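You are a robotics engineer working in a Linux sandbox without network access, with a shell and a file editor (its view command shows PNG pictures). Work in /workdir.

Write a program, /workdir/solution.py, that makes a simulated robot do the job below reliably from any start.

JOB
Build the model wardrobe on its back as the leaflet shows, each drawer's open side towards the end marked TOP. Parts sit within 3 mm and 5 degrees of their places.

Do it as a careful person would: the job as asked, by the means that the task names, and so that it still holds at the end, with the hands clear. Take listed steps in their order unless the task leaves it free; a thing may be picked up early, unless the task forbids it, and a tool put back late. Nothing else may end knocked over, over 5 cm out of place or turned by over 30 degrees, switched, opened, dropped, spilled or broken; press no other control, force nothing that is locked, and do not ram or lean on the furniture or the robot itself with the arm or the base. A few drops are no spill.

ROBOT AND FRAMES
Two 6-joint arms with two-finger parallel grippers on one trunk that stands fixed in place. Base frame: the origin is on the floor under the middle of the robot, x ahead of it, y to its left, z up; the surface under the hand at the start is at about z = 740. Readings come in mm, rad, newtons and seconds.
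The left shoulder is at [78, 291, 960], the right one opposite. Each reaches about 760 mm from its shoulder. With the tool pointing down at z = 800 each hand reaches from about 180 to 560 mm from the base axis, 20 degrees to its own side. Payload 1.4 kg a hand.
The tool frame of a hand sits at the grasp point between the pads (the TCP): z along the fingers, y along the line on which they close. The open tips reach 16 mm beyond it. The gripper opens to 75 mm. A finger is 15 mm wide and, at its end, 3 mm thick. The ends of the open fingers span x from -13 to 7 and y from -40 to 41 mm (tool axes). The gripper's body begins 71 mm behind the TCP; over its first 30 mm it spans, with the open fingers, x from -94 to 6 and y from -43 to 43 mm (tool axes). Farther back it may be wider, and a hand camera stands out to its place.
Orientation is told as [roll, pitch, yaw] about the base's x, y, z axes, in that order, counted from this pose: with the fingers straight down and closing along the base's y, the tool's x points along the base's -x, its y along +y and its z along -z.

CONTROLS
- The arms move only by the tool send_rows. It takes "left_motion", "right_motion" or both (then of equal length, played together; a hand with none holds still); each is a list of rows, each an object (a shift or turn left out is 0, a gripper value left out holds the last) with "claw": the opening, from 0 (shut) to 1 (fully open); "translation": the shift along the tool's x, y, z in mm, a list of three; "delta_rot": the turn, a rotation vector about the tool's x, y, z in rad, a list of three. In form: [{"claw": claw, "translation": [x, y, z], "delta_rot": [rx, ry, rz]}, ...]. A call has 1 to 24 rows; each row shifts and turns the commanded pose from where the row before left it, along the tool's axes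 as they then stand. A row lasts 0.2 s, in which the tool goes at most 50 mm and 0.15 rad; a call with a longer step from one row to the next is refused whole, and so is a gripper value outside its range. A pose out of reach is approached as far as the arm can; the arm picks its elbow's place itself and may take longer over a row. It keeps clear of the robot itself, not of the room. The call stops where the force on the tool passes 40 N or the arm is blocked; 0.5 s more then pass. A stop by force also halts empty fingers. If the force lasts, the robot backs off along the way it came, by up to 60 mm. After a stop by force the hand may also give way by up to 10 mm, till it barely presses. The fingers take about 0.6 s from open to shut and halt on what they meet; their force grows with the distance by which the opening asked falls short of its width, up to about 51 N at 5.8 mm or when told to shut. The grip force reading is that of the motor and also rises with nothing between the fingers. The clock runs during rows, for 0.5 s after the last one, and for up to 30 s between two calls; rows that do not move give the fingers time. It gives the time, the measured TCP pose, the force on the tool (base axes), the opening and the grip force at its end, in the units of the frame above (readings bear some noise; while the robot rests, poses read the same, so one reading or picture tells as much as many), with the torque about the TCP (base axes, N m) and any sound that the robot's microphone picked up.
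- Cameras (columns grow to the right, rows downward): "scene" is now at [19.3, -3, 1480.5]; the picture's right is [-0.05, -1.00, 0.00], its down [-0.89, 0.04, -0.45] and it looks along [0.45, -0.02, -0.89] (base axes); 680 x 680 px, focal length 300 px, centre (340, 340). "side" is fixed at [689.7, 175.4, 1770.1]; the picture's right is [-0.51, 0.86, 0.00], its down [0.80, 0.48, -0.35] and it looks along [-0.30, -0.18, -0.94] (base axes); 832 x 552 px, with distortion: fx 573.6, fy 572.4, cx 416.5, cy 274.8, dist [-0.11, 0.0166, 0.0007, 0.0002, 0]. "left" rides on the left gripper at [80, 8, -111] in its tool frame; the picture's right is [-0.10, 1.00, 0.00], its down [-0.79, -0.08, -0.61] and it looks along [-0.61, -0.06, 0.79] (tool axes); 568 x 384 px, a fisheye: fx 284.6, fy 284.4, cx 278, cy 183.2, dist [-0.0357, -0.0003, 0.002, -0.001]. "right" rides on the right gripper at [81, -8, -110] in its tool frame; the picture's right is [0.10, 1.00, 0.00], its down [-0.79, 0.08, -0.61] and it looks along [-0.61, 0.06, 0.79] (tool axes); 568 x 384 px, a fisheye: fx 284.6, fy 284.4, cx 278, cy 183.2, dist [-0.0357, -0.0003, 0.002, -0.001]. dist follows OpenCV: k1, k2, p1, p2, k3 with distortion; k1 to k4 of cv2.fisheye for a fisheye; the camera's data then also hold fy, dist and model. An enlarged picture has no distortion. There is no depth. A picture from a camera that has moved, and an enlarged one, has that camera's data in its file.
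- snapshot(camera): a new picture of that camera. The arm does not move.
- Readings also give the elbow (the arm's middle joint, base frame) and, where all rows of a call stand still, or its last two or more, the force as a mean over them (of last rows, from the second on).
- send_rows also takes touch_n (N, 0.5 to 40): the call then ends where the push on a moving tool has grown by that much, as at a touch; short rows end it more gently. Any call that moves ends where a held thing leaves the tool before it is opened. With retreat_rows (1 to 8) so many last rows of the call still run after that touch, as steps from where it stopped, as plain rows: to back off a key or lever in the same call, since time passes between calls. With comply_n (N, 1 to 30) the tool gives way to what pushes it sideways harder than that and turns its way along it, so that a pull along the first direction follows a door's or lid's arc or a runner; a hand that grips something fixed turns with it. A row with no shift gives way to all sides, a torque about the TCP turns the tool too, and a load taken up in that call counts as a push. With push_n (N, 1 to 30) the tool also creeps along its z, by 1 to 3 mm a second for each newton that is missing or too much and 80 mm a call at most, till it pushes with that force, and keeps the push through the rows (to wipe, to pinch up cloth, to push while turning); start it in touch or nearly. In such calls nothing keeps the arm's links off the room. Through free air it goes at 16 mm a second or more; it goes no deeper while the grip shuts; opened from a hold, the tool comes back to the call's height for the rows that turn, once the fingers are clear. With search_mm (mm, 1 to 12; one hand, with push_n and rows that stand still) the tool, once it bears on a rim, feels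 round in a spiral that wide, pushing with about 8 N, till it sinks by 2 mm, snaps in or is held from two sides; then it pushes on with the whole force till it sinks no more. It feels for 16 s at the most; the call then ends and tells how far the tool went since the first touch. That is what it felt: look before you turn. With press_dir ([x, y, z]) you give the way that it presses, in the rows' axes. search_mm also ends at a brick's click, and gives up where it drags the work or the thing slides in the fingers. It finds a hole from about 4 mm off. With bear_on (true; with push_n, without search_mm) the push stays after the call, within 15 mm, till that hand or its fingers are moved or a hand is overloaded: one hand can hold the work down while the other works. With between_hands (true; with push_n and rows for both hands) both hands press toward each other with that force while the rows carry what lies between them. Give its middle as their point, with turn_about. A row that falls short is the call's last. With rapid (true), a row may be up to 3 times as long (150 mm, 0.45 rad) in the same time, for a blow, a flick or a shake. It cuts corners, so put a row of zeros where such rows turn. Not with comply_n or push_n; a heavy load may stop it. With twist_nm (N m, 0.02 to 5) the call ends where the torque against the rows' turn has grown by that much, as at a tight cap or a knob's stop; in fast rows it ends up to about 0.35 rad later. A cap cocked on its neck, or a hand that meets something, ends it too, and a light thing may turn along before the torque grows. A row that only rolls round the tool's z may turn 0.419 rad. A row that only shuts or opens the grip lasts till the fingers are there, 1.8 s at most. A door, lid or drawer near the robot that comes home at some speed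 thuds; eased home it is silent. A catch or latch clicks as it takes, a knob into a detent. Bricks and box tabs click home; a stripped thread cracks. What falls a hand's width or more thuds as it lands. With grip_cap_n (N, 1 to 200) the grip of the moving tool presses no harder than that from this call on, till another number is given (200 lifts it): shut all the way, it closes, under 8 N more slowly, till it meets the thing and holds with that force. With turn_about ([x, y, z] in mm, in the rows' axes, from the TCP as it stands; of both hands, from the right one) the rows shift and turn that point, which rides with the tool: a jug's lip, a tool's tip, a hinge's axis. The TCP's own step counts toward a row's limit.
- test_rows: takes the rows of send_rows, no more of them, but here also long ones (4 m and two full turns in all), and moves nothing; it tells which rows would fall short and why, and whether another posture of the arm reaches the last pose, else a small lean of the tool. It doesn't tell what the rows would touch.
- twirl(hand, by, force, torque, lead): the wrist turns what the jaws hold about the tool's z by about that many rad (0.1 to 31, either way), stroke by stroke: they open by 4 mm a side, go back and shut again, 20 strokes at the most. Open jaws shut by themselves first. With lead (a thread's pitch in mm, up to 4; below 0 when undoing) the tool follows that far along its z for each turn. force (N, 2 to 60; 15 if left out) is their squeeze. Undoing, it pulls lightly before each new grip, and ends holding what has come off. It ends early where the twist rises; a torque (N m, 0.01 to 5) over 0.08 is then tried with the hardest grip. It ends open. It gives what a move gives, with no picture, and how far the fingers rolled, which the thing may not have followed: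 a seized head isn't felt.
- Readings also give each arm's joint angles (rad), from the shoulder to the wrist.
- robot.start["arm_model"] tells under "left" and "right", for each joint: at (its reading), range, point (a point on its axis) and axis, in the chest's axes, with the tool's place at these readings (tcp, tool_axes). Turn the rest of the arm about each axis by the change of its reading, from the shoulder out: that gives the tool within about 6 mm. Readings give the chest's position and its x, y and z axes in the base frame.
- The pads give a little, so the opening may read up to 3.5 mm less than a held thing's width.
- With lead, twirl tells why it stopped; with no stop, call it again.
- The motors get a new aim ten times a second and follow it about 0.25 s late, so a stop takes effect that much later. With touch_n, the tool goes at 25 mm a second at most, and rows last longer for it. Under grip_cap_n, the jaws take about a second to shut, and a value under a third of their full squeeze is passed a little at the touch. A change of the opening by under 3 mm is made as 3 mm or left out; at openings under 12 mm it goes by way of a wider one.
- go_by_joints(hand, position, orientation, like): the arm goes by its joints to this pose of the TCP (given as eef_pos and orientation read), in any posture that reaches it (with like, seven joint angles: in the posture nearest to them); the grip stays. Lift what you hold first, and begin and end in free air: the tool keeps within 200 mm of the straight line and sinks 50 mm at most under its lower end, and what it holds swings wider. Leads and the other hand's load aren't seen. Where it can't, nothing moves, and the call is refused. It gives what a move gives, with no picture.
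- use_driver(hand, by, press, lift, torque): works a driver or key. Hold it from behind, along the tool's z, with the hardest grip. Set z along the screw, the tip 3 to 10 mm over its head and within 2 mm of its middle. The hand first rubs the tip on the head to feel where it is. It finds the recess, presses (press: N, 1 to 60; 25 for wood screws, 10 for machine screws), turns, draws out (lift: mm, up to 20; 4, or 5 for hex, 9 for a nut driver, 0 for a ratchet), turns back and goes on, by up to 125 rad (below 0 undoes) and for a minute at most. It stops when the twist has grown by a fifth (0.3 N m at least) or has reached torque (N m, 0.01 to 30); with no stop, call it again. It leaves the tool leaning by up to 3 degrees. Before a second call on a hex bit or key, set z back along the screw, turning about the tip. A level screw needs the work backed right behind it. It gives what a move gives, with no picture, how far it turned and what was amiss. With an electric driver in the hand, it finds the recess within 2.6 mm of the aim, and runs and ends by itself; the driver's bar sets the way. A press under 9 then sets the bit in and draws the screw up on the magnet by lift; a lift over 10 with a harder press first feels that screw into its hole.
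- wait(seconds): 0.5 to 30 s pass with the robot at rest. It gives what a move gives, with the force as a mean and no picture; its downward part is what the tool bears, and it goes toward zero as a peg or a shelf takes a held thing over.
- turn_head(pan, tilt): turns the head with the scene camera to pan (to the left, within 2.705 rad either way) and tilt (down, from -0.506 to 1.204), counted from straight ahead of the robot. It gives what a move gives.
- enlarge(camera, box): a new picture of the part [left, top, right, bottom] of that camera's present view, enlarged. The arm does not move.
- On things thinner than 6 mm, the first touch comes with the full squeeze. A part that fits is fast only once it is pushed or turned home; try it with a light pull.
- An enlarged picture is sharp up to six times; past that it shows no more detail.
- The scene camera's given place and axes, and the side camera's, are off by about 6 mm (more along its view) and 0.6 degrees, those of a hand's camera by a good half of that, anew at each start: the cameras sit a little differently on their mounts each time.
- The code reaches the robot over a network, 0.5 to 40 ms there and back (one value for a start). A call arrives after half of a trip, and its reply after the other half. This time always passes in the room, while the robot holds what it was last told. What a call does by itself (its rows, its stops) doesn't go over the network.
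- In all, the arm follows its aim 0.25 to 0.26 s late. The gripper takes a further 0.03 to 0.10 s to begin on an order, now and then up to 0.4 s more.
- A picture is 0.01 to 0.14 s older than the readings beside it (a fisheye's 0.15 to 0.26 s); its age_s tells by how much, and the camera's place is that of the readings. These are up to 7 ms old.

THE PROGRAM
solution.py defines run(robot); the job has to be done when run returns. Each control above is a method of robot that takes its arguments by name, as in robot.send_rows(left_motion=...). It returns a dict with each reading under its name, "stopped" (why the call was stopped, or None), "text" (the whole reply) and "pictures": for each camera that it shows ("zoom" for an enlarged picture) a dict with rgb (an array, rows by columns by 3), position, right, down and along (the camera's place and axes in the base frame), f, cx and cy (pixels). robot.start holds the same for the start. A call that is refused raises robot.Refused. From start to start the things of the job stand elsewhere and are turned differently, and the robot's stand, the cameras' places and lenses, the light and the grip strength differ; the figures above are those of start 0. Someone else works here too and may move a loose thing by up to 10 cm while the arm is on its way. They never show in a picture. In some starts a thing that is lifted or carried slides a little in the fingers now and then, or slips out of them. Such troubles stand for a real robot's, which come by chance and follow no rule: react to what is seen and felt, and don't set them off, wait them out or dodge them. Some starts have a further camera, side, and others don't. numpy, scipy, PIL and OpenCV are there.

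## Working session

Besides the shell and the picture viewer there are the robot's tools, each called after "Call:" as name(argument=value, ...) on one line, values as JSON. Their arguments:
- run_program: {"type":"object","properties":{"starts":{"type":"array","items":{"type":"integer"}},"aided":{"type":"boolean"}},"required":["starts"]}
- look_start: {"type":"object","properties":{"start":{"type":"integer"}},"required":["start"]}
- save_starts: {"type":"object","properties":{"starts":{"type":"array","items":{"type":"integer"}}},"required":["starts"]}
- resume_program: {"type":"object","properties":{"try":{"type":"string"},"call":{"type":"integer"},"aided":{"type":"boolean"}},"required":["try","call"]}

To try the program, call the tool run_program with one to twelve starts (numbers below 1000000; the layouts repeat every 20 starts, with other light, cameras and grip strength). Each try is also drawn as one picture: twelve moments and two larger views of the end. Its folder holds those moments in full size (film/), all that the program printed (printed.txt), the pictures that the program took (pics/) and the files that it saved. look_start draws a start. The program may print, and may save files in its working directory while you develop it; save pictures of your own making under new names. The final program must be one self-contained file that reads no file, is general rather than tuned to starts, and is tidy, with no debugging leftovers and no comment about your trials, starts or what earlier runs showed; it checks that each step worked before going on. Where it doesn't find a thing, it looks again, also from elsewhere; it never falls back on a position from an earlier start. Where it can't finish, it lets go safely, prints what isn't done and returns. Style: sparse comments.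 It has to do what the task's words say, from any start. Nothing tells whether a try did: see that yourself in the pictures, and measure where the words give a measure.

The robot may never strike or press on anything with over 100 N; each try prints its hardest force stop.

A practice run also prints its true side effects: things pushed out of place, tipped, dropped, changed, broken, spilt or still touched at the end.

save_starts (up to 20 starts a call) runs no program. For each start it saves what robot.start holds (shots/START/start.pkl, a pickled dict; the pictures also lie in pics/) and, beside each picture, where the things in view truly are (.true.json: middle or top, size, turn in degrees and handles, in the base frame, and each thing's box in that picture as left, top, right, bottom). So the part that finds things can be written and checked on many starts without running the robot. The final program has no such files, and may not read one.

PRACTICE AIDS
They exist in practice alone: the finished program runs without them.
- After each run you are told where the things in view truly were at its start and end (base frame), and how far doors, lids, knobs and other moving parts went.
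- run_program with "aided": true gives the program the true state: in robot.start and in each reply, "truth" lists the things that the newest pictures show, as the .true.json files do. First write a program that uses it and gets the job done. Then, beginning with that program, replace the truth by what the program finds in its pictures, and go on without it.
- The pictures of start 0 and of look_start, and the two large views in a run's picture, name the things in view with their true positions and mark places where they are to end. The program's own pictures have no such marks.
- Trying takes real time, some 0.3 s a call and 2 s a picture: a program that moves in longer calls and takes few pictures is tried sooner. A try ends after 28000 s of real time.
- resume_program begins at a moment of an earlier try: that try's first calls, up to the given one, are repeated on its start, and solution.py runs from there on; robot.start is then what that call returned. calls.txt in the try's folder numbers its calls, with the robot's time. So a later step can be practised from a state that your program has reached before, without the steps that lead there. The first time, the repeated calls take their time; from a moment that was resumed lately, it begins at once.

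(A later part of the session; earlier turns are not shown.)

```bash
cd /workdir; cat src/h_job.py
```

```text
# ---------------------------------------------------------------- handling parts

ANY = np.inf
NEAR_EDGE = 226.0


class Handler:
    """Moves the arms about, and picks parts up and sets them down."""

    def __init__(self, bench):
        self.bench, self.planner = bench, Planner(bench)

    def park(self, *but):
        """Take the arms out of the way and out of the head's view, an empty hand first."""
        for arm in sorted(self.bench.arms, key=lambda a: a.held is not None):
            if not arm.parked and arm not in but:
                arm.follow(self.planner.route(arm, flat(250, 520 if arm.side == "left" else -560, 1000) @ DOWN))
                arm.parked = True

    def travel(self, arm, goal, gap=None, helper=None):
        self.park(arm, helper)
        arm.parked = False
        if gap is not None and abs(gap - arm.gap) > 2:
            arm.grip(gap)
        arm.follow(self.planner.route(arm, goal))

    def rise(self, arm, pace=8.0):
        """Go straight up until the hand and its load are above the build's height."""
        lowest = apply(arm.hand.local, hand_skin(round(arm.gap))[0])[:, 2].min()
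        if arm.held:
            lowest = min(lowest, arm.held.corners()[:, 2].min())
        if lowest < CRUISE - 8:
            with contextlib.suppress(OutOfReach):
                arm.line(within_reach(arm, shifted(arm.hand.local, UP * (CRUISE - 5 - lowest)), -0.15), pace)

    def look_at_build(self, arm, suspects=(), learn=False):
        return self.bench.observe(arm, self.bench.build_corners(), suspects, learn)

    def look_at(self, arm, part, suspects=(), learn=False):
        return self.bench.observe(arm, part.corners(), suspects, learn)

    def warm_up(self, arm):
        """Calibrate the hand and its camera over the back panel, unless that is done."""
        x, y = self.bench.back.world[:2, 3]
        side = 1 if arm.side == "left" else -1
        for dy, z, yaw in ((60, 170, 0), (30, 130, -50), (90, 140, 25)):
            if not arm.warm and (len(arm.drift.marks) < 3 or not arm.calibrated):
                self.travel(arm, within_reach(arm, flat(min(x, 390), y + side * dy, TABLE + z, side * yaw * DEG) @ DOWN), OPEN)
                if not arm.calibrated:
                    self.bench.calibrate(arm)
                self.look_at_build(arm, learn=True)
        arm.warm = True

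    def draw_near(self):
        """Pinch the back panel's near rim and pull the panel within easy reach."""
        bench, back, arm = self.bench, self.bench.back, self.bench.arms[0]
        between_racks = np.mean([p.world[1, 3] for p in bench.parts if p.name.endswith("rack")])
        for _ in range(4):
            quarter = round(-heading(back.world) / ACROSS)
            inner, outer = (SIDE_Y + GROOVE, back.width / 2) if quarter % 2 else (END_X + GROOVE, back.length / 2)
            pull = np.r_[np.array([NEAR_EDGE + outer, between_racks]) - back.world[:2, 3], 0]
            dev.log("pull", pull, heading(back.world) / DEG)  # dev
            if pull[0] > -20:
                return
            hold = flat(0, 0, 0, quarter * ACROSS) @ flat(-(inner + outer) / 2, 0, BED + 17, -ACROSS) @ DOWN
            self.travel(arm, shifted(back.world @ hold, UP * 40), outer - inner + 6)
            for height in (12, 10, 0):
                self.look_at_build(arm, learn=True)
                arm.line(shifted(back.world @ hold, UP * height), 6)
                arm.trim(shifted(back.world @ hold, UP * height), np.diag(1 / sigma(1, 1.5)), rounds=4)
            arm.grip(0)
            dev.log("rim", arm.gap)  # dev
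            start = arm.hand.local
            with contextlib.suppress(OutOfReach):
                for lead in (0, 14, 28):
                    left = pull - (arm.hand.local - start)[:3, 3] * [1, 1, 0]
                    if arm.gap > outer - inner - 4 and np.linalg.norm(left) > 8:
                        arm.slide(shifted(start, pull + lead * unit(left)), 5)
                        dev.log("pulled", arm.force, offset(start, arm.hand.local), offset(arm.read, arm.command))  # dev
            back.local = shifted(back.local, (arm.hand.local - start)[:3, 3] * [1, 1, 0])
            arm.relax()
            arm.grip(outer - inner + 6)
            arm.line(shifted(arm.hand.local, UP * 45))
            if not bench.find_build():
                raise Trouble("the back panel didn't follow the hand")

    def close_in(self, part, grip, way, above):
        """Bring the open fingers round a part, coming from the direction way, and shut them."""
        arm, planned = grip.arm, part.world
        for k, height in enumerate((above, 0, 0, 0, 0)):
            fit = self.look_at(arm, part, [part] * (k == 0), learn=k == 0)
            miss = offset(arm.hand.local, part.world @ grip.tool)
            dev.log("pick", part.name, height, fit.support(part), miss * [1, 1, 1, 57, 57, 57])  # dev
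            if k < 2 and part.tumbled and part.name not in BETWEEN and self.bench.turn_over(fit.views, part)[1]:
                raise Trouble(f"the {part.name} lies another way round")
            if fit.support(part)[0] < 0.5 or np.linalg.norm(offset(planned, part.world)[:3]) > 20:
                raise Trouble(f"the {part.name} is not where it was")
            if np.abs(miss / sigma(1.6, 1)).max() < (3 if k == 4 else 1):
                break
            if k == 4:
                raise Trouble(f"the fingers don't get round the {part.name}")
            where = shifted(part.world @ grip.tool, way * height)
            if k < 2:
                arm.line(where, 8)
            arm.trim(where, np.diag(1 / sigma((1, 1, 1.3) if k or part.tumbled else 2.5, 0.8)))
        arm.relax()
        arm.grip(0)
        dev.log("gripped", arm.gap)  # dev
        if not grip.width - 4.5 < arm.gap < grip.width + 2:
            raise Trouble(f"the fingers missed the {part.name}")

    def pick(self, part, grip, giver=None):
        arm, tool = grip.arm, part.world @ grip.tool
        gap = opening(grip.width, slack_for(part))
        way = part.world[:3, 2] if giver else unit(UP - tool[:3, 1] * tool[2, 1])
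        above = min(((part.corners() - tool[:3, 3]) @ way).max(), 30) + 24
        self.travel(arm, shifted(tool, way * (above + 27)), gap, giver)
        try:
            self.close_in(part, grip, way, above)
        except Trouble:
            arm.grip(gap)
            arm.line(shifted(arm.hand.local, way * max(above - (arm.hand.local - tool)[:3, 3] @ way, 1)), 6, free=False)
            raise
        held = centred(inv(arm.hand.local) @ part.world, grip.tool)
        part.rest(arm.hand, gripped(held), held)
        arm.held, arm.held_width = part, grip.width
        if giver:
            giver.held = None
            giver.grip(opening(giver.held_width, NARROW))
            giver.line(giver.hand.local @ pose((0, 0, -60)), 6, free=False)
            self.park(arm)
        else:
            arm.line(shifted(arm.hand.local, way * 20), 5, free=False)
            self.rise(arm, 12)
        fit = self.look_at(arm, part, [part], learn=True)
        dev.log("lifted", fit.support(part), twist(part.local @ grip.tool) * [1, 1, 1, 57, 57, 57])  # dev
        if fit.support(part)[0] < 0.5:
            raise Trouble(f"the {part.name} is not seen in the hand")

    def pass_on(self, giver, grip, where):
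        part = giver.held
        self.warm_up(grip.arm)
        self.travel(giver, where @ inv(part.local))
        self.look_at(giver, part, [part], learn=True)
        self.pick(part, grip, giver)

    def let_go(self, arm):
        arm.relax()
        arm.held.rest(None, SEATED)
        arm.held = None
        arm.grip(opening(arm.held_width, NARROW))

    def set_down(self, arm, spot):
        part = arm.held
        self.travel(arm, shifted(spot, UP * 25) @ inv(part.local))
        with contextlib.suppress(Trouble):
            self.look_at(arm, part, [part], learn=True)
        for height in (4, -1.5, -2.5, -3.5, -4.5):
            where = shifted(spot, UP * height) @ inv(part.local)
            arm.line(where, 4, free=height > 0)
            if height > 0:
                arm.trim(where, np.diag(1 / sigma((4, 4, 1.5), (0.5, 0.5, 3))))
            with contextlib.suppress(Trouble):
                self.look_at(arm, part)
            miss = offset(spot, part.world)
            dev.log("set down", height, miss * [1, 1, 1, 57, 57, 57])  # dev
            if miss[2] < 0.9 and np.abs(miss[3:5]).max() < 1.5 * DEG:
                break
        self.let_go(arm)
        part.rest(None, LYING if spot[2, 2] > 0.5 else FALLEN, moved(spot, miss * [1, 1, 0, 0, 0, 1]))
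        self.rise(arm)

    def check_facing(self, arm):
        """Show a broad side of the drawer in the hand to the head, to see which side is open."""
        part = arm.held
        for x, skew in ((360, 0), (400, 25), (400, -25)):
            shows = [flat(x, -130, CRUISE, (turn + skew) * DEG) @ inv(part.local) for turn in (90, -90)]
            self.travel(arm, within_reach(arm, max(shows, key=arm.linkage.room)))
            part.facing_seen = self.bench.tell_facing(self.look_at(arm, part, [part], learn=True).views[:1], part)
            if part.facing_seen:
                return
        raise Trouble("the drawer's open side doesn't show")


def present_grip(arm):
    return Grip(arm, inv(arm.held.local), arm.held_width, 0.0)


def centred(held, tool):
    """A part's pose in the hand once the shut fingers have squared it up between them."""
    miss = twist(held @ tool) * [1, 0, 1, 0, 1, 0]
    return pose(miss[:3], miss[3:]) @ inv(tool)


# ---------------------------------------------------------------- putting a part in

class Insertion:
    """A held part on its way into its opening, one end first.

    Lengths count from that end of the opening toward the other, and heights from the opening's edge.
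    A goal is the inset of the first end and the heights of both.
    """

    def __init__(self, handler, arm, place, end):
        self.handler, self.arm, self.back = handler, arm, handler.bench.back
        self.part = part = arm.held
        self.place, self.length = place, part.length
        self.corner = flat(end * part.length / 2, 0, 0, np.pi * (end > 0))
        self.depth = (DECK if part.name in SIDES else RIM) - place[2, 3]
        self.mouth = shifted(place, UP * self.depth) @ self.corner
        self.walls = [self.wall_at(x) for x in (0, part.length)]
        self.firm = self.walls[0] is None or self.walls[0].name not in SIDES
        self.aside = 0.0

    def wall_at(self, x):
        for wall in self.handler.bench.parts:
            if wall.place is not None and wall.name in WALLS and self.part.name not in SIDES:
                if box_distance(apply(inv(wall.place) @ self.mouth, [(x, 0, -1)]), wall.shape.hull[None]) < 1.5:
                    return wall

    def strays(self):
        """How far each end of the opening lies from its drawn place."""
        out = np.zeros((2, 3))
        for k, wall in enumerate(self.walls):
            if wall:
                point = (k * self.length, 0, 0)
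                out[k] = apply(inv(self.mouth) @ wall.local @ inv(wall.place) @ self.mouth, point) - point
        return out * [1, self.part.name not in HANDLES, 0]

    def tips(self):
        return apply(self.part.world @ self.corner, [(0, 0, 0), (self.length, 0, 0)])

    def ends(self):
        """Where the two lower ends of the part are, each from its end of the opening."""
        return apply(inv(self.back.world @ self.mouth), self.tips()) - [(0, 0, 0), (self.length, 0, 0)] - self.strays()

    def inset(self):
        return self.ends()[0, 0] + self.strays()[0, 0]

    def tool(self, inset, first, second, sway=0.0):
        a, b = self.strays()[:, 1] + self.aside + sway
        turn = pose(r=(0, 0, (b - a) / self.length)) @ pose(r=(0, np.arcsin((first - second) / self.length), 0))
        return self.back.world @ self.mouth @ pose((inset, a, first)) @ turn @ inv(self.part.local @ self.corner)

    def awkwardness(self):
        tool = self.tool(5, 20, 33)
        return 100 * (not self.firm) + min(strain(self.arm, tool), 50) + np.arccos(-tool[2, 2])

    def weights(self, along, sideways, height=1.8):
        """Scales for the tool's errors, from tolerances at the part's two ends."""
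        axes, levers = (self.back.world @ self.mouth)[:3, :3].T, self.tips() - self.arm.hand.local[:3, 3]
        rows = [(0, 0, along), (0, 1, sideways[0]), (1, 1, sideways[1]), (0, 2, height), (1, 2, height)]
        return np.array([np.r_[axes[a], np.cross(levers[k], axes[a])] / within for k, a, within in rows]
                        + [np.r_[0, 0, 0, axes[0]] / (0.8 * DEG)])

    def look(self, *what):
        self.handler.look_at_build(self.arm)
        dev.log(*what, self.ends().ravel(), self.strays()[:, :2].ravel(), self.arm.force)  # dev
        return self.ends()

    def check_walls(self):
        for wall in self.walls:
            if wall and wall.name in SIDES and abs(wall.error()[3]) > 5 * DEG:
                raise Trouble(f"the {wall.name} leans")

    def line_up(self, goal, sideways, touching=False):
        """Bring the part to a goal, with its ends in line within these tolerances."""
        for attempt in range(4):
            where = self.tool(*goal)
            if not attempt:
                self.arm.line(where, 3, free=not touching)
            self.arm.trim(where, self.weights(ANY if touching else 1.3, sideways), free=not touching)
            ends = self.look("line up", goal)
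            if ((np.abs(ends[:, 1] - self.aside) < np.multiply(sideways, 1.3) + 0.1 * attempt).all()
                    and (touching or abs(self.inset() - goal[0]) < 2) and np.abs(ends[:, 2] - goal[1:]).max() < 3):
                break
        self.check_walls()

    def work_in(self, goal, watch, passed):
        """Press toward a goal, feeling from side to side with the watched ends, until the part has passed."""
        sway = np.zeros(2)
        for attempt in range(4):
            where = self.tool(*goal, sway)
            self.arm.slide(where, 0.5) if attempt else self.arm.line(where, 2, free=False)
            ends = self.look("work in", goal, sway)
            if passed(ends):
                return True
            off = ends[watch, 1] - self.aside
            sway[watch] = -np.sign(off + 0.25 * np.sign(sway[watch])) * (1.8 + 0.9 * attempt)
        return False

    def gate(self, before, beyond, watch, passed, within=0.4):
        """Take the watched ends past an edge; while the second end is watched, the first is in touch."""
        touching = 1 in watch
        sideways = [within if k in watch else ANY if touching else 1.5 for k in (0, 1)]
        for _ in range(4):
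            self.line_up(before, sideways, touching)
            if passed(self.ends()) or self.work_in(beyond, watch, passed):
                return
        raise Trouble(f"the {self.part.name} doesn't go in")

    def lower(self, inset, height):
        self.arm.line(self.tool(inset, height, height), 4, free=False)
        return self.look("down", height)

    def bottom_out(self, inset):
        self.lower(inset, -self.depth / 2)
        ends = self.lower(inset, 0.5 - self.depth)
        for attempt in range(4):
            if ends[:, 2].max() < 2.5 - self.depth:
                break
            sway = -np.sign(ends[:, 1]) * 1.5 * attempt
            self.arm.slide(self.tool(inset, *[-self.depth - 1 - attempt] * 2, sway), 1)
            ends = self.look("bottom", sway)
        if ends[:, 2].max() > 5 - self.depth:
            raise Trouble(f"the {self.part.name} sticks")

    def into_groove(self):
        self.gate((2.5, 3, 10), (2.5, -4.5, 6), [0], lambda e: e[0, 2] < -1.5)
        self.gate((-2, -3, 4), (-2.5, -7, -7), [1], lambda e: e[:, 2].max() < -3.5)

    def into_slots(self):
        first, second = (-1.0, -2.0) if self.firm else (0.5, -0.7)
        self.line_up((7, 6, 21), (2, 2))
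        self.gate((6, -6, 9), (first, -6, 9), [0], lambda e: e[0, 0] < 2.1 and e[0, 2] < -1.5)
        self.gate((second, -6, 5), (second, -8, -5), [1], lambda e: e[:, 2].max() < -1.5)
        if self.firm:
            return self.bottom_out(-1.5)
        # Low down, a push on a side would lever it over: the board slides the last of the way by itself.
        for height in (-28, -44):
            self.lower(0, height)
            for _ in range(3):
                if abs(self.inset()) > 0.8:
                    self.arm.trim(self.tool(0, height, height), self.weights(0.5, (1.5, 1.5), 3), free=False)
                    self.look("centre")
            self.check_walls()
        self.arm.slide(self.tool(0, -54, -54), 3)
        if self.look("down", -54)[:, 2].max() > -45:
            raise Trouble(f"the {self.part.name} sticks")

    def into_bay(self):
        self.gate((5, 4, 15), (5, -5, 6), [0], lambda e: e[0, 2] < -1.5, 0.8)
        self.gate((-2, -5, 5), (-2, -6, -4), [1], lambda e: e[:, 2].max() < -1.5, 0.8)
        self.gate((-1.5, -5, -3), (-1.5, -18, -15), [0, 1], lambda e: e[:, 2].max() < -11, 0.5)
        self.bottom_out(-1.5)

    def onto_shelves(self):
        """Lay a door down a little off its place, on its neighbour if it has one, and slide it home."""
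        outward, first = np.sign(self.mouth[1, 1]), self.mouth[1, 3] < HANGING_Y
        self.aside, rests = (3.5 * outward, -self.depth) if first else (-3.0 * outward, 5.4 - self.depth)
        self.gate((6, 4, 16), (6, rests + 1, 7), [0], lambda e: e[0, 2] < -2, 1.0)
        self.gate((-2, rests + 1, 4), (-2, rests - 1, rests - 2), [1], lambda e: e[:, 2].max() < -2.5, 1.0)
        self.aside = 0.0
        for attempt in range(6):
            reach = -(1.5 + attempt) if first else 0.5 + 0.6 * attempt
            self.arm.slide(self.tool(-0.5, -0.5 - self.depth, -0.5 - self.depth, reach * outward), 0.8)
            ends = self.look("door", reach)
            if (ends[:, 1] * outward).max() < 0.2 if first else (ends[:, 1] * outward).min() > -0.6:
                break

    def carry_out(self):
        handler, arm, part = self.handler, self.arm, self.part
        handler.travel(arm, self.tool(6, 22, 35))
        handler.look_at_build(arm, [part], learn=True)
        dev.log("hover", self.ends().ravel())  # dev
        ways = {"drawer": self.into_bay, "door": self.onto_shelves} | dict.fromkeys(SIDES, self.into_groove)
        ways.get(part.name, self.into_slots)()
        handler.let_go(arm)
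        part.settle_in(self.back, self.place)
        self.settle()
        handler.rise(arm)

    def settle(self):
        """See the part seated; rock a wall between the parted fingers until it has dropped into its groove."""
        arm, part = self.arm, self.part
        middle = arm.hand.local
        for attempt in range(4):
            fit = self.handler.look_at_build(arm, [part])
            dev.log("settle", part.name, fit.support(part), part.error() * [1, 1, 1, 57, 57, 57])  # dev
            if part.seated() or part.name in SIDES or part.name not in WALLS:
                return
            middle = moved(middle, np.r_[middle[:3, 1] * apply(inv(middle), part.corners())[:, 1].mean(), 0, 0, 0])
            reach = (arm.gap - arm.held_width) / 2 + 2.5 + attempt
            for aside in (reach, -reach, 0):
                arm.line(middle @ pose((0, aside, 0)), 1.5, free=False)


# ---------------------------------------------------------------- the job

class Job(Handler):
    def __init__(self, bench):
        super().__init__(bench)
        self.target, self.upset, self.ready = None, False, False
        self.setbacks = collections.Counter()

    def open_steps(self):
        done = {p.step for p in self.bench.parts if p.place is not None}
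        return [k for k in range(len(STEPS)) if k not in done]

    def prepare(self):
        bench = self.bench
        self.park()
        bench.face_table()
        for name in ("left rack", "right rack", "back"):
            self.seek(name)
        self.warm_up(bench.arms[0])
        self.draw_near()
        self.inspect()
        self.ready = True

    def lookouts(self):
        """Sets of pictures of the table: the head's first, then each hand's from several places."""
        self.park()
        yield self.bench.tiles()
        for arm, side in zip(self.bench.arms, (1, -1)):
            for x, y in ((300, 330), (470, 200), (380, 480), (380, 30)):
                if not arm.held:
                    self.travel(arm, within_reach(arm, flat(x, side * y, TABLE + 230) @ DOWN), OPEN)
                    yield [arm.view(wide=True)]

    def seek(self, name):
        """Look for a kind of thing until one that is not yet built in is known."""
        lookouts = self.lookouts()
        while not any(p.name == name and p.place is None for p in self.bench.parts):
            views = next(lookouts, None)
            if views is None:
                raise Trouble(f"no {name} is to be seen")
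            self.bench.take_stock(views)

    def retrieve(self, part):
        """Find where a dropped part has landed, from the head and then from close by."""
        bench = self.bench
        rummage = bench.rummage(part)
        guess = rummage.spot([rummage.after], TABLE, 1)[0]
        top = bench.overhead(apply(guess, rummage.corners + 20 * np.sign(rummage.corners)))
        bench.missing.remove(part)
        bench.parts.append(part)
        bench.lay(part, guess)
        part.tumbled = True
        try:
            for arm in sorted((a for a in bench.arms if not a.held), key=lambda a: abs(a.linkage.base[1] - guess[1, 3])):
                self.warm_up(arm)
                for turn in (50, -40):
                    yaw = np.arctan2(*(guess[:3, 3] - arm.linkage.base)[1::-1]) - np.sign(arm.linkage.base[1]) * turn * DEG
                    self.travel(arm, within_reach(arm, flat(*guess[:2, 3], max(guess[2, 3], TABLE + 40) + 125, yaw) @ DOWN), OPEN)
                    self.look_at(arm, part, learn=True)
                    views = [top, arm.view(wide=True)]
                    if bench.identify(views, part, rummage.spot(views, TABLE, 4)):
                        return
            raise Trouble(f"the dropped {part.name} is not to be made out")
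        except Trouble:
            bench.lose(part)
            raise

    def fetch(self, step):
        name, place = STEPS[step]
        self.seek(name)
        free = [p for p in self.bench.parts if p.name == name and p.place is None]
        plans = [(p, self.planner.first_grip(p, place)) for p in [p for p in free if p.step == step] or free]
        self.target = free[0]
        if not any(grip for _, grip in plans):
            raise Trouble(f"no hand can take the {name} where it is")
        self.target, grip = min((plan for plan in plans if plan[1]), key=lambda plan: plan[1].cost)
        dev.log("PLAN", name, grip.arm.side, grip.cost, grip.tool[:3, 3], grip.tool[:3, 2], grip.tool[:3, 1])  # dev
        self.target.step = step
        self.warm_up(grip.arm)
        self.pick(self.target, grip)
        return grip.arm

    def advance(self):
        """Put the next part in, or get a better grip on it."""
        bench, planner = self.bench, self.planner
        arm = next((a for a in bench.arms if a.held), None) or self.fetch(self.open_steps()[0])
        part, place = arm.held, STEPS[arm.held.step][1]
        if part.name == "drawer" and not part.facing_seen and upright(present_grip(arm)):
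            self.check_facing(arm)
        grip = present_grip(arm)
        if upright(grip) and (fitting := planner.grips(part, planner.goals(part, place), NARROW, [grip])):
            place = inv(bench.back.world) @ fitting[0][1]
            min((Insertion(self, arm, place, end) for end in (-1, 1)), key=Insertion.awkwardness).carry_out()
            self.inspect()
        elif not upright(grip) and (plan := planner.hand_over(part, place, grip)):
            dev.log("PASS", plan[0], twist(plan[1].tool), twist(plan[2]))  # dev
            self.pass_on(arm, *plan[1:])
        else:
            self.set_down(arm, planner.resting_spot(part, place, grip))

    def inspect(self):
        """Check all that is built; stand leaning sides up, and mark what is out of its place as still to do."""
        bench = self.bench
        for _ in range(4):
            self.park()
            placed = bench.check_build()
            leaning = [p for p in placed if p.name in SIDES and abs(p.error()[3]) > 2 * DEG]
            if not leaning:
                break
            self.straighten(max(leaning, key=lambda p: abs(p.error()[3])))
        for part in placed:
            if not part.seated():
                dev.log("UNSEATED", part.name, part.error() * [1, 1, 1, 57, 57, 57])  # dev
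                part.rest(bench.back, SEATED)
                self.setbacks[part.step] += 1
        for part in bench.dropped():
            raise Trouble(f"the {part.name} is gone from its place")
        bench.remember()

    def straighten(self, side):
        """Push a leaning side upright with the shut fingers."""
        way = np.sign(side.error()[3])

        def beside(hold, angle, gap, height):
            top = apply(leaning(angle), (0, 0, side.height))[1]
            return self.bench.back.world @ side.place @ pose((0, top - way * (THICK / 2 + 4.5 + gap), side.height + height)) @ hold

        holds = [pose((x, 0, 0), (0, 0, turn)) @ pose(r=(0, lean * DEG, 0)) @ DOWN @ pose((0, 0, -16))
                 for x in (-30, 0, 30) for turn in (0, np.pi) for lean in (-15, 0, 15)]
        arm, hold = max(itertools.product([a for a in self.bench.arms if not a.held], holds),
                        key=lambda o: o[0].linkage.room(beside(o[1], 0, 0, 25)))
        self.warm_up(arm)
        self.travel(arm, beside(hold, side.error()[3], 5, 25), 0)
        for height in (7, -8):
            self.look_at_build(arm, [side], learn=height > 0)
            arm.line(beside(hold, side.error()[3], 5, height), 5)
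            arm.trim(beside(hold, side.error()[3], 5, height), np.diag(1 / sigma(2, 2)))
        for angle in (1, 0, -1):
            arm.line(beside(hold, angle * way * DEG, 0, -8), 2, free=False)
            self.look_at_build(arm, [side])
            dev.log("straighten", side.error() * [1, 1, 1, 57, 57, 57], arm.force)  # dev
            if side.error()[3] * way < 1.2 * DEG:
                break
        arm.line(beside(hold, 0, 4, -8), 4)
        self.rise(arm)

    def free_hand(self, arm):
        """After trouble: find out what the hand holds, and take it up and out of the work."""
        arm.relax()
        if part := arm.held:
            arm.grip(0)
            if not arm.grasps():
                arm.held = None
                self.bench.lose(part)
        elif 1.5 < arm.gap < OPEN and arm.shut:
            arm.grip(min(arm.gap + 10, OPEN))
        self.rise(arm, 5)

    def recover(self):
        bench = self.bench
        for arm in bench.arms:
            self.free_hand(arm)
        self.park()
        if bench.back and not bench.find_build():
            raise Trouble("the back panel is not to be seen")
        if self.target in bench.parts and self.target.place is None and not any(a.held for a in bench.arms):
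            bench.confirm(self.target)
        if bench.missing:
            bench.take_stock(bench.tiles())
        for part in bench.dropped():
            self.park()
            self.retrieve(part)
        if self.ready:
            if not any(p.step is not None for p in bench.parts):
                self.draw_near()
            self.inspect()
        self.upset = False

    def build(self):
        while steps := self.open_steps() or self.upset * [len(STEPS)]:
            if self.setbacks[steps[0]] > 6 or len(STEPS) - len(steps) >= dev.opts.get("upto", 99):
                return
            dev.checkpoint(self, (steps[0], self.upset))  # dev
            try:
                self.recover() if self.upset else self.advance() if self.ready else self.prepare()
                self.setbacks[steps[0]] += 0.2
            except Trouble as trouble:
                dev.log("TROUBLE", trouble)  # dev
                print(f"Setback: {trouble}.")
                self.setbacks[steps[0]] += 1
                self.upset = True

    def finish(self):
        """Leave both hands empty and clear of the work, and say what is not done."""
        for arm in self.bench.arms:
            try:
                self.free_hand(arm)
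                if part := arm.held:
                    self.set_down(arm, self.planner.resting_spot(part, None, present_grip(arm)))
                self.park()
            except Trouble as trouble:
                print(f"The {arm.side} hand is not clear: {trouble}.")
        undone = [STEPS[k][0] for k in self.open_steps()]
        print("Not done: " + ", ".join(undone) + "." if undone else "The wardrobe is built.")


def run(robot):
    job = Job(Bench(robot))
    job.build()
    job.finish()
```

```bash
cd /workdir; cat src/e_arm.py src/c_model.py
```

```text
class Trouble(Exception):
    """A step did not go as meant."""


class OutOfReach(Trouble):
    """An arm fell short of a pose."""


class Drift:
    """Gaussian process for how the true tool pose departs from the motors' reading."""

    NOISE = np.diag(sigma(0.8, 0.17) ** 2)

    def __init__(self, linkage):
        self.linkage, self.marks, self.errors = linkage, [], []

    def describe(self, T):
        q = self.linkage.angles(T)
        J = self.linkage.jacobian(q)
        weight = T[:3, :3] @ [-35, 0, -110]
        levers = J[2] + np.cross(J[3:].T, weight)[:, 2]
        sag = -J * levers * [0, 1 / 400, 1 / 300, 1 / 100, 1 / 100, 1 / 100] * DEG
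        world = np.eye(6)
        world[:3, 3:] = np.cross(np.eye(3), T[:3, 3] - [0, 0, 1480]).T
        tool = np.kron(np.eye(2), T[:3, :3])
        return q, J * 0.4 * DEG, np.c_[J * 1.3 * DEG, 1.5 * sag, world * sigma(6, 0.5), tool * sigma(1.5, 0.4)]

    @staticmethod
    def kernel(marks, others):
        q, J, F = map(np.array, zip(*marks))
        p, K, G = map(np.array, zip(*others))
        near = np.exp(-0.5 * (((q[:, None] - p) / [0.6, 0.6, 0.6, 0.6, 0.6, 1.2]) ** 2).sum(2))
        return np.vstack(F) @ np.vstack(G).T + np.vstack(J) @ np.vstack(K).T * np.kron(near, np.ones((6, 6)))

    def learn(self, read, true):
        mark = self.describe(read)
        keep = [k for k, old in enumerate(self.marks) if np.abs(old[0] - mark[0]).max() > 0.12][-60:]
        self.marks = [self.marks[k] for k in keep] + [mark]
        self.errors = [self.errors[k] for k in keep] + [offset(read, true)]
        self.inverse = np.linalg.inv(self.kernel(self.marks, self.marks) + np.kron(np.eye(len(self.marks)), self.NOISE))

    def predict(self, read):
        """The expected error and its standard deviations."""
        mark = [self.describe(read)]
        mean, cov = np.zeros(6), self.kernel(mark, mark) + self.NOISE
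        if self.marks:
            link = self.kernel(mark, self.marks)
            gain = link @ self.inverse
            mean, cov = gain @ np.concatenate(self.errors), cov - gain @ link.T
        return mean, np.sqrt(np.diag(cov))


# How far each joint jumps when it breaks away from friction.
JUMP = np.array([1.0, 3, 5, 6, 3, 3]) * 1e-3


class Lag:
    """Kalman filter for how far each joint trails its command: a friction band and a sag."""

    NOISE = (np.array([1.2, 3.5, 5, 5, 2.5, 2.5]) * 1e-3) ** 2
    SPREAD = (np.array([(0.7, 1), (3, 4), (3.5, 6), (2, 5), (1.5, 3.5), (1.5, 1.5)]) * 1e-3) ** 2
    USUAL = np.array([(2.8, 0), (12.7, -1.5), (6, -2.5), (4, 0), (5.4, 0), (4.5, 0)]) * 1e-3

    def __init__(self):
        self.mean, self.cov = self.USUAL.copy(), self.SPREAD[:, None] * np.eye(2)

    def fade(self, step):
        keep = 0.995 * np.exp(-np.linalg.norm(step[1:5]))
        self.mean = self.USUAL + keep * (self.mean - self.USUAL)
        self.cov = keep ** 2 * self.cov + (1 - keep ** 2) * self.SPREAD[:, None] * np.eye(2)

    def learn(self, step, lag):
        for j in np.flatnonzero(np.abs(step) > 0.8 * JUMP + 0.8e-3):
            h = np.array([np.sign(step[j]), 1.0])
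            gain = self.cov[j] @ h / (h @ self.cov[j] @ h + self.NOISE[j])
            self.mean[j] += gain * np.clip(lag[j] - h @ self.mean[j], -0.015, 0.015)
            self.cov[j] -= np.outer(gain, h @ self.cov[j])
        self.mean = np.clip(self.mean, [0, -0.015], [0.02, 0.015])

    def lead(self, way):
        return self.mean[:, 0] * way + self.mean[:, 1]


def fewest_joints(slopes, miss):
    """The step that best takes out a miss, given that each joint that moves adds its own jump."""
    noise, best = (slopes ** 2).sum(0) * JUMP ** 2 / 2, None
    for use in np.array(list(itertools.product((0, 1), repeat=6)))[1:]:
        A = slopes * use
        step = np.linalg.solve(A.T @ A + np.eye(6) / 0.015 ** 2, A.T @ miss) * use
        cost = ((A @ step - miss) ** 2).sum() + noise @ use + step @ step / 0.015 ** 2
        if best is None or cost < best[0]:
            best = cost, step
    return np.clip(best[1], -0.03, 0.03)


class Arm:
    """One arm, moved by the poses that its tool is truly to take."""

    def __init__(self, robot, side):
        self.robot, self.side = robot, side
        self.linkage = linkage = Linkage(robot.start, side)
        self.drift, self.lag = Drift(linkage), Lag()
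        self.command = tool_pose(robot.start, side)
        self.hand = Frame(self.command)
        self.eye = Frame(inv(self.command) @ camera_pose(robot.start["pictures"][side]), self.hand)
        self.links = [Frame(np.eye(4), shape=Shape(boxes, drawn=False)) for _, boxes in LINKS]
        self.sighting = self.command, np.zeros(6)
        self.held, self.held_width, self.shut = None, 0.0, False
        self.calibrated = self.warm = self.parked = self.adrift = False
        self.note(robot.start)

    def note(self, reply):
        self.read, self.gap = tool_pose(reply, self.side), reply[self.side + "_finger_gap"]
        self.force = np.array(reply[self.side + "_ft_force"])
        self.hand.local, self.hand.shape = self.truth(self.read), hand_shape(round(self.gap))
        for link, (bend, _), T in zip(self.links, LINKS, self.linkage.frames(self.linkage.angles(self.hand.local))[1:]):
            link.local = T @ bend

    def truth(self, read):
        where, rest = self.sighting
        away = np.linalg.norm(offset(where, read) / sigma(80, 30))
        return moved(read, self.drift.predict(read)[0] + rest * np.exp(-away ** 2))

    def motor(self, true):
        read = true
        for _ in range(3):
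            read = moved(read, offset(self.truth(read), true))
        return read

    def sighted(self, learn):
        """Take the hand's present pose as seen by its camera."""
        if learn:
            self.drift.learn(self.read, self.hand.local)
        self.sighting = self.read, offset(self.read, self.hand.local) - self.drift.predict(self.read)[0]

    def send(self, poses, gap=None, rest=2):
        rows, commands = [], [self.command]
        for T in poses:
            count = int(np.linalg.norm(offset(commands[-1], T).reshape(2, 3) / [[45], [0.13]], axis=1).max()) + 1
            for left in range(count, 0, -1):
                step = twist(inv(commands[-1]) @ blend(commands[-1], T, 1 / left))
                shift, turn = step[:3].round(1), step[3:].round(3)
                commands.append(commands[-1] @ pose(shift, turn))
                rows.append({"translation": shift.tolist(), "delta_rot": turn.tolist()})
        rows += [{"translation": [0, 0, 0]} for _ in range(rest)]
        if gap is not None:
            rows[0]["claw"], self.shut = gap / OPEN, gap == 0
        for k in range(0, len(rows), 24):
            try:
                reply = self.robot.send_rows(**{self.side + "_motion": rows[k:k + 24]})
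            except self.robot.Refused as refusal:
                raise Trouble(f"the {self.side} arm's move was refused: {refusal}") from refusal
            self.note(reply)
            short = "out of reach" in reply["text"]
            self.command = self.read if reply["stopped"] or short else commands[:k + 25][-1]
            self.adrift |= short
            if reply["stopped"]:
                raise Trouble(f"the {self.side} arm {reply['stopped']}")
            if short:
                self.anchor(reply)
                raise OutOfReach(f"the {self.side} arm fell short")
        if self.adrift:
            self.anchor(reply)

    def anchor(self, reply):
        """A row that falls short leaves the commanded pose unknown: command the present one."""
        position, orientation, joints = (list(reply[self.side + key]) for key in ("_eef_pos", "_orientation", "_joint angles"))
        with contextlib.suppress(self.robot.Refused):
            after = self.robot.go_by_joints(hand=self.side, position=position, orientation=orientation, like=joints)
            self.command, self.adrift = self.read, False
            self.note(after)
        dev.log("ANCHOR", self.adrift, offset(self.command, self.read), [l for l in reply["text"].splitlines() if "reach" in l])  # dev

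    def grasps(self):
        return self.gap > max(self.held_width - 4.5, 1.0)

    def grip(self, gap):
        self.send([], gap, rest=5)

    def led(self, T, lead):
        return moved(T, self.linkage.jacobian(self.linkage.angles(T)) @ lead)

    def drive(self, poses, free, rest=2):
        """Send poses and tell how far the joints went; in free air that shows how they trail."""
        before = self.linkage.angles(self.read)
        self.send(poses, rest=rest)
        if self.held and not self.grasps():
            raise Trouble(f"the {self.held.name} slipped from the fingers")
        after = self.linkage.angles(self.read)
        self.lag.fade(after - before)
        if free:
            self.lag.learn(after - before, self.linkage.angles(self.command) - after)
        return after - before

    def aim(self, true):
        """The reading for a true pose, and the lead with which friction leaves the joints there."""
        target = self.motor(true)
        if self.linkage.room(target) < -0.2:
            raise OutOfReach(f"the {self.side} arm can't reach that far")
        way = (self.linkage.angles(target) - self.linkage.angles(self.read)) / 1.2e-3
        return target, self.lag.lead(np.clip(way, -1, 1))

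    def line(self, true, pace=12.0, free=True):
        """Go straight to a pose, at about pace millimetres a row."""
        target, lead = self.aim(true)
        self.drive([self.led(T, lead) for T in straight(self.read, target, pace)], free)
        dev.moved(self, target)  # dev

    def slide(self, true, pace):
        """Go to a pose without easing the push on what the tool touches."""
        self.drive(straight(self.command, self.led(*self.aim(true)), pace), False)

    def trim(self, true, weigh, free=True, rounds=7):
        """Nudge a few joints at a time until the reading's errors, as weigh scales them, are under 1."""
        target, stuck = self.motor(true), np.zeros(6)
        for _ in range(rounds):
            miss = weigh @ offset(self.read, target)
            if np.abs(miss).max() < 1:
                break
            now, command = self.linkage.angles(self.read), self.linkage.angles(self.command)
            J = self.linkage.jacobian(now)
            step = fewest_joints(weigh @ J, miss)
            way = np.sign(step)
            lead = step + self.lag.lead(way)
            lead = np.where(way * stuck > 0, way * np.maximum(way * lead, way * (command - now) + 0.8 * JUMP), lead)
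            change = np.clip(now + lead - command, -0.05, 0.05) * (free | (way != 0))
            went = self.drive([moved(self.command, J @ change)], free, rest=1)
            stuck = way * (went * way < 0.8 * JUMP + 0.8e-3)
        dev.moved(self, target)  # dev

    def follow(self, path):
        first, last = offset(path[0], self.read), offset(path[-1], self.motor(path[-1]))
        poses = [moved(T, first + s * (last - first)) for T, s in zip(path, np.linspace(0, 1, len(path)))]
        self.drive(poses[1:], False, rest=3)

    def relax(self):
        self.send([self.led(self.read, self.lag.lead(0))])

    def view(self, wide=False):
        reply = self.robot.enlarge(camera=self.side, box=[70, 0, 490, 330] if wide else [110, 0, 450, 280])
        return View(reply["pictures"]["zoom"], self.eye)


def ease(count):
    s = np.arange(1, count + 1) / count
    return (s + s * s * (3 - 2 * s)) / 2


def straight(A, B, pace=22.0):
    return [blend(A, B, s) for s in ease(int(np.linalg.norm(offset(A, B) * np.repeat([1, 150], 3)) / pace) + 1)]


def within_reach(arm, T, room=0.08):
    """The pose, drawn toward the shoulder if it is too far out."""
    inward = (arm.linkage.base - T[:3, 3]) * [1, 1, 0]
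    nearer = (shifted(T, inward * s) for s in np.linspace(0, 0.4, 41))
    return next((S for S in nearer if arm.linkage.room(S) > room), T)


# ---------------------------------------------------------------- the kit

TABLE = 740.0
BED, DECK, RIM, SHELF_HEIGHT = 8.0, 14.5, 75.9, 52.6
THICK, THIN, PLAY, SLOT = 8.85, 5.7, 1.05, 3.0
SIDE_Y, END_X, DIVIDER_Y = 107.63, 114.68, -22.0
LONG_X, SHORT_X, RAIL_X, RAIL_Z = (-70.1, 75.1), (-69.05, -25.05, 19.05, 65.1), 43.1, 44.0


def slotted(length, slots):
    holes = [box(x - (w + PLAY) / 2, x + (w + PLAY) / 2, s * (THICK / 2 - SLOT), s * THICK, z - BED, RIM)
             for x, w, s, z in slots]
    return Shape([box(-length / 2, length / 2, -THICK / 2, THICK / 2, 0, RIM - BED)], holes)


def shelf(length):
    return Shape([box(-length / 2, length / 2, -THIN / 2, THIN / 2, 0, SHELF_HEIGHT)])


def hanging_slots(side):
    return [(x, THIN, side, DECK) for x in LONG_X] + [(RAIL_X, 8.0, side, RAIL_Z)]


def drawer_slots(side):
    return [(x, THIN, side, DECK) for x in SHORT_X]


def end_slots(side):
    return [(x, THICK, side, 0) for x in (-END_X, END_X)]


def rack(gaps):
    solids = [box(-108, 108, -77, 77, 0, 7.5)] + [box(s * 51.4, s * 94.9, -77, 77, 7.5, 21.1) for s in (-1, 1)]
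    return Shape(solids, [box(-200, 200, y - w / 2 - 0.6, y + w / 2 + 0.6, 7.5, 99) for y, w in gaps])


GROOVE = 5.05
SHAPES = {
    "back": Shape([box(-132, 132, -119, 119, 0, DECK)],
                  [box(-125.8, 125.8, y - GROOVE, y + GROOVE, BED, 99) for y in (-SIDE_Y, SIDE_Y)]
                  + [box(x - GROOVE, x + GROOVE, -SIDE_Y, SIDE_Y, BED, 99) for x in (-END_X, END_X)]
                  + [box(-END_X, END_X, DIVIDER_Y - GROOVE, DIVIDER_Y + GROOVE, BED, 99)]),
    "hanging side": slotted(250, end_slots(-1) + hanging_slots(-1)),
    "drawer side": slotted(250, end_slots(1) + drawer_slots(1)),
    "floor": slotted(211.5, [(DIVIDER_Y, THICK, -1, 0)]),
    "roof": slotted(211.5, [(DIVIDER_Y, THICK, 1, 0)]),
    "divider": slotted(225.4, hanging_slots(1) + drawer_slots(-1)),
    "rail": Rod(125.6, 4.0),
    "long shelf": shelf(125.6),
    "short shelf": shelf(81.5),
    "drawer": Shape([box(-37.55, 37.55, -18.25, 18.25, 0, 58.2), box(-15.9, 15.9, -3.75, 3.75, 58.2, 72.2)],
                    [box(-33.8, 33.8, -15.0, 99, 3, 52.6)]),
    "door": Shape([box(-109.55, 109.55, -29.55, 29.55, 0, 5.3), box(-26.1, 26.1, -18.5, -10.8, 5.3, 21.7)]),
    "left rack": rack([(-60, THICK), (-20, THICK), (20, THICK), (60, THIN)]),
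    "right rack": rack([(60, THICK), (20, THICK), (-20, THIN), (-60, THIN)]),
    "stand": Shape([box(-45, 45, -12, 12, 0, 5.4)] + [box(s * 33.2, s * 43, -12, 12, 5.4, 23.7) for s in (-1, 1)],
                   [box(-99, 99, -5, 5, 18, 99)]),
}

RACKED = {
    "left rack": [("hanging side", 0, -60, 8), ("floor", 0, -20, 8), ("roof", 0, 20, 8),
                  ("long shelf", -76, 60, 8), ("long shelf", 76, 60, 8)],
    "right rack": [("divider", 0, 60, 8), ("drawer side", 0, 20, 8)]
                  + [("short shelf", x, y, 8) for x in (-73, 73) for y in (-20, -60)],
    "stand": [("rail", 0, 0, 18)],
}
HANDLES = {"drawer": 14.0, "door": 16.4}
REVERSIBLE = ("rail", "long shelf", "short shelf")
BETWEEN = REVERSIBLE + ("drawer",)
SIDES = ("hanging side", "drawer side")
WALLS = SIDES + ("roof", "floor", "divider")


def block(name):
    """The middle and the half sizes of a part, less its handle."""
    low, high = SHAPES[name].hull - [[0], [HANDLES.get(name, 0)]] * UP
    return (low + high) / 2, (high - low) / 2


# The leaflet's steps. Places are in the back panel's frame, whose x points to the end marked TOP.
HANGING_Y, DRAWER_Y = (SIDE_Y + DIVIDER_Y) / 2, (DIVIDER_Y - SIDE_Y) / 2
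ACROSS = 90 * DEG
STEPS = ([("hanging side", flat(0, SIDE_Y, BED)), ("drawer side", flat(0, -SIDE_Y, BED)),
          ("roof", flat(END_X, 0, BED, ACROSS)), ("floor", flat(-END_X, 0, BED, ACROSS)),
          ("divider", flat(0, DIVIDER_Y, BED)), ("rail", flat(RAIL_X, HANGING_Y, RAIL_Z, ACROSS))]
         + [("long shelf", flat(x, HANGING_Y, DECK, ACROSS)) for x in LONG_X[::-1]]
         + [("short shelf", flat(x, DRAWER_Y, DECK, ACROSS)) for x in SHORT_X[::-1]]
         + [("drawer", flat(x, DRAWER_Y, DECK, -ACROSS)) for x in (-3.0, -47.05, -91.1)]
         + [("door", flat(0, HANGING_Y + s * 30.2, DECK + SHELF_HEIGHT + 0.4, (1 - s) * ACROSS)) for s in (-1, 1)])


# ---------------------------------------------------------------- the robot's own shape

OPEN = 75.0
PLINTH = Shape([box(-100, 151, -470, 470, 700, 895)], drawn=False)
# Slices of a finger: from z, to z, farthest x, thickness.
FINGER = [(16, 6, -13, 5), (6, -4, -21, 7.5), (-4, -14, -30, 11), (-14, -24, -41, 15),
          (-24, -36, -56, 19), (-36, -48, -80, 23), (-48, -64, -95, 25)]
WRIST = [box(-95, 7, -42, 42, -85, -58), box(-73, -15, -29, 29, -190, -85),
         box(-15, 64, -8, 8, -124, -110), box(66, 100, -17, 17, -130, -98)]
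LINKS = [(pose(), [box(-35, 299, -36, 36, -35, 35)]),
         (pose(r=(0, 0.24, 0)), [box(-30, 45, -37, 37, -30, 84), box(45, 200, -24, 24, 34, 84), box(200, 272, -30, 30, 30, 88)]),
         (pose(), [box(-30, 30, -30, 30, -100, 0), box(30, 65, -30, 30, -104, -44)])]
FINGERTIPS = Lines([np.array(edge) * [1, s, 1] for s in (-1, 1) for edge in (
    [(7, 40, 16), (5.1, 46, -8.5)], [(5.1, 46, -8.5), (5, 53, -25)],
    [(7, 37.5, 16), (-4.5, 37.5, 15.9)], [(-4.5, 37.5, 15.9), (-33.2, 37.5, -20)])])


def fingers(gap):
    return [box(x, 7, s * gap / 2, s * (gap / 2 + t), z0, z1) for z0, z1, x, t in FINGER for s in (-1, 1)]


@functools.cache
def hand_shape(gap):
    return Shape([b + [[-1.5], [1.5]] for b in fingers(gap) + WRIST], drawn=False)


@functools.cache
def hand_skin(gap):
    """Points on the hand, and the room that each of them needs."""
    fine, coarse = skin(fingers(gap)[:8], 6), skin(fingers(gap)[8:] + [b + [[-6], [6]] for b in WRIST], 16)
    return np.r_[fine, coarse], np.r_[np.full(len(fine), 1.0), np.full(len(coarse), 8.0)]
```

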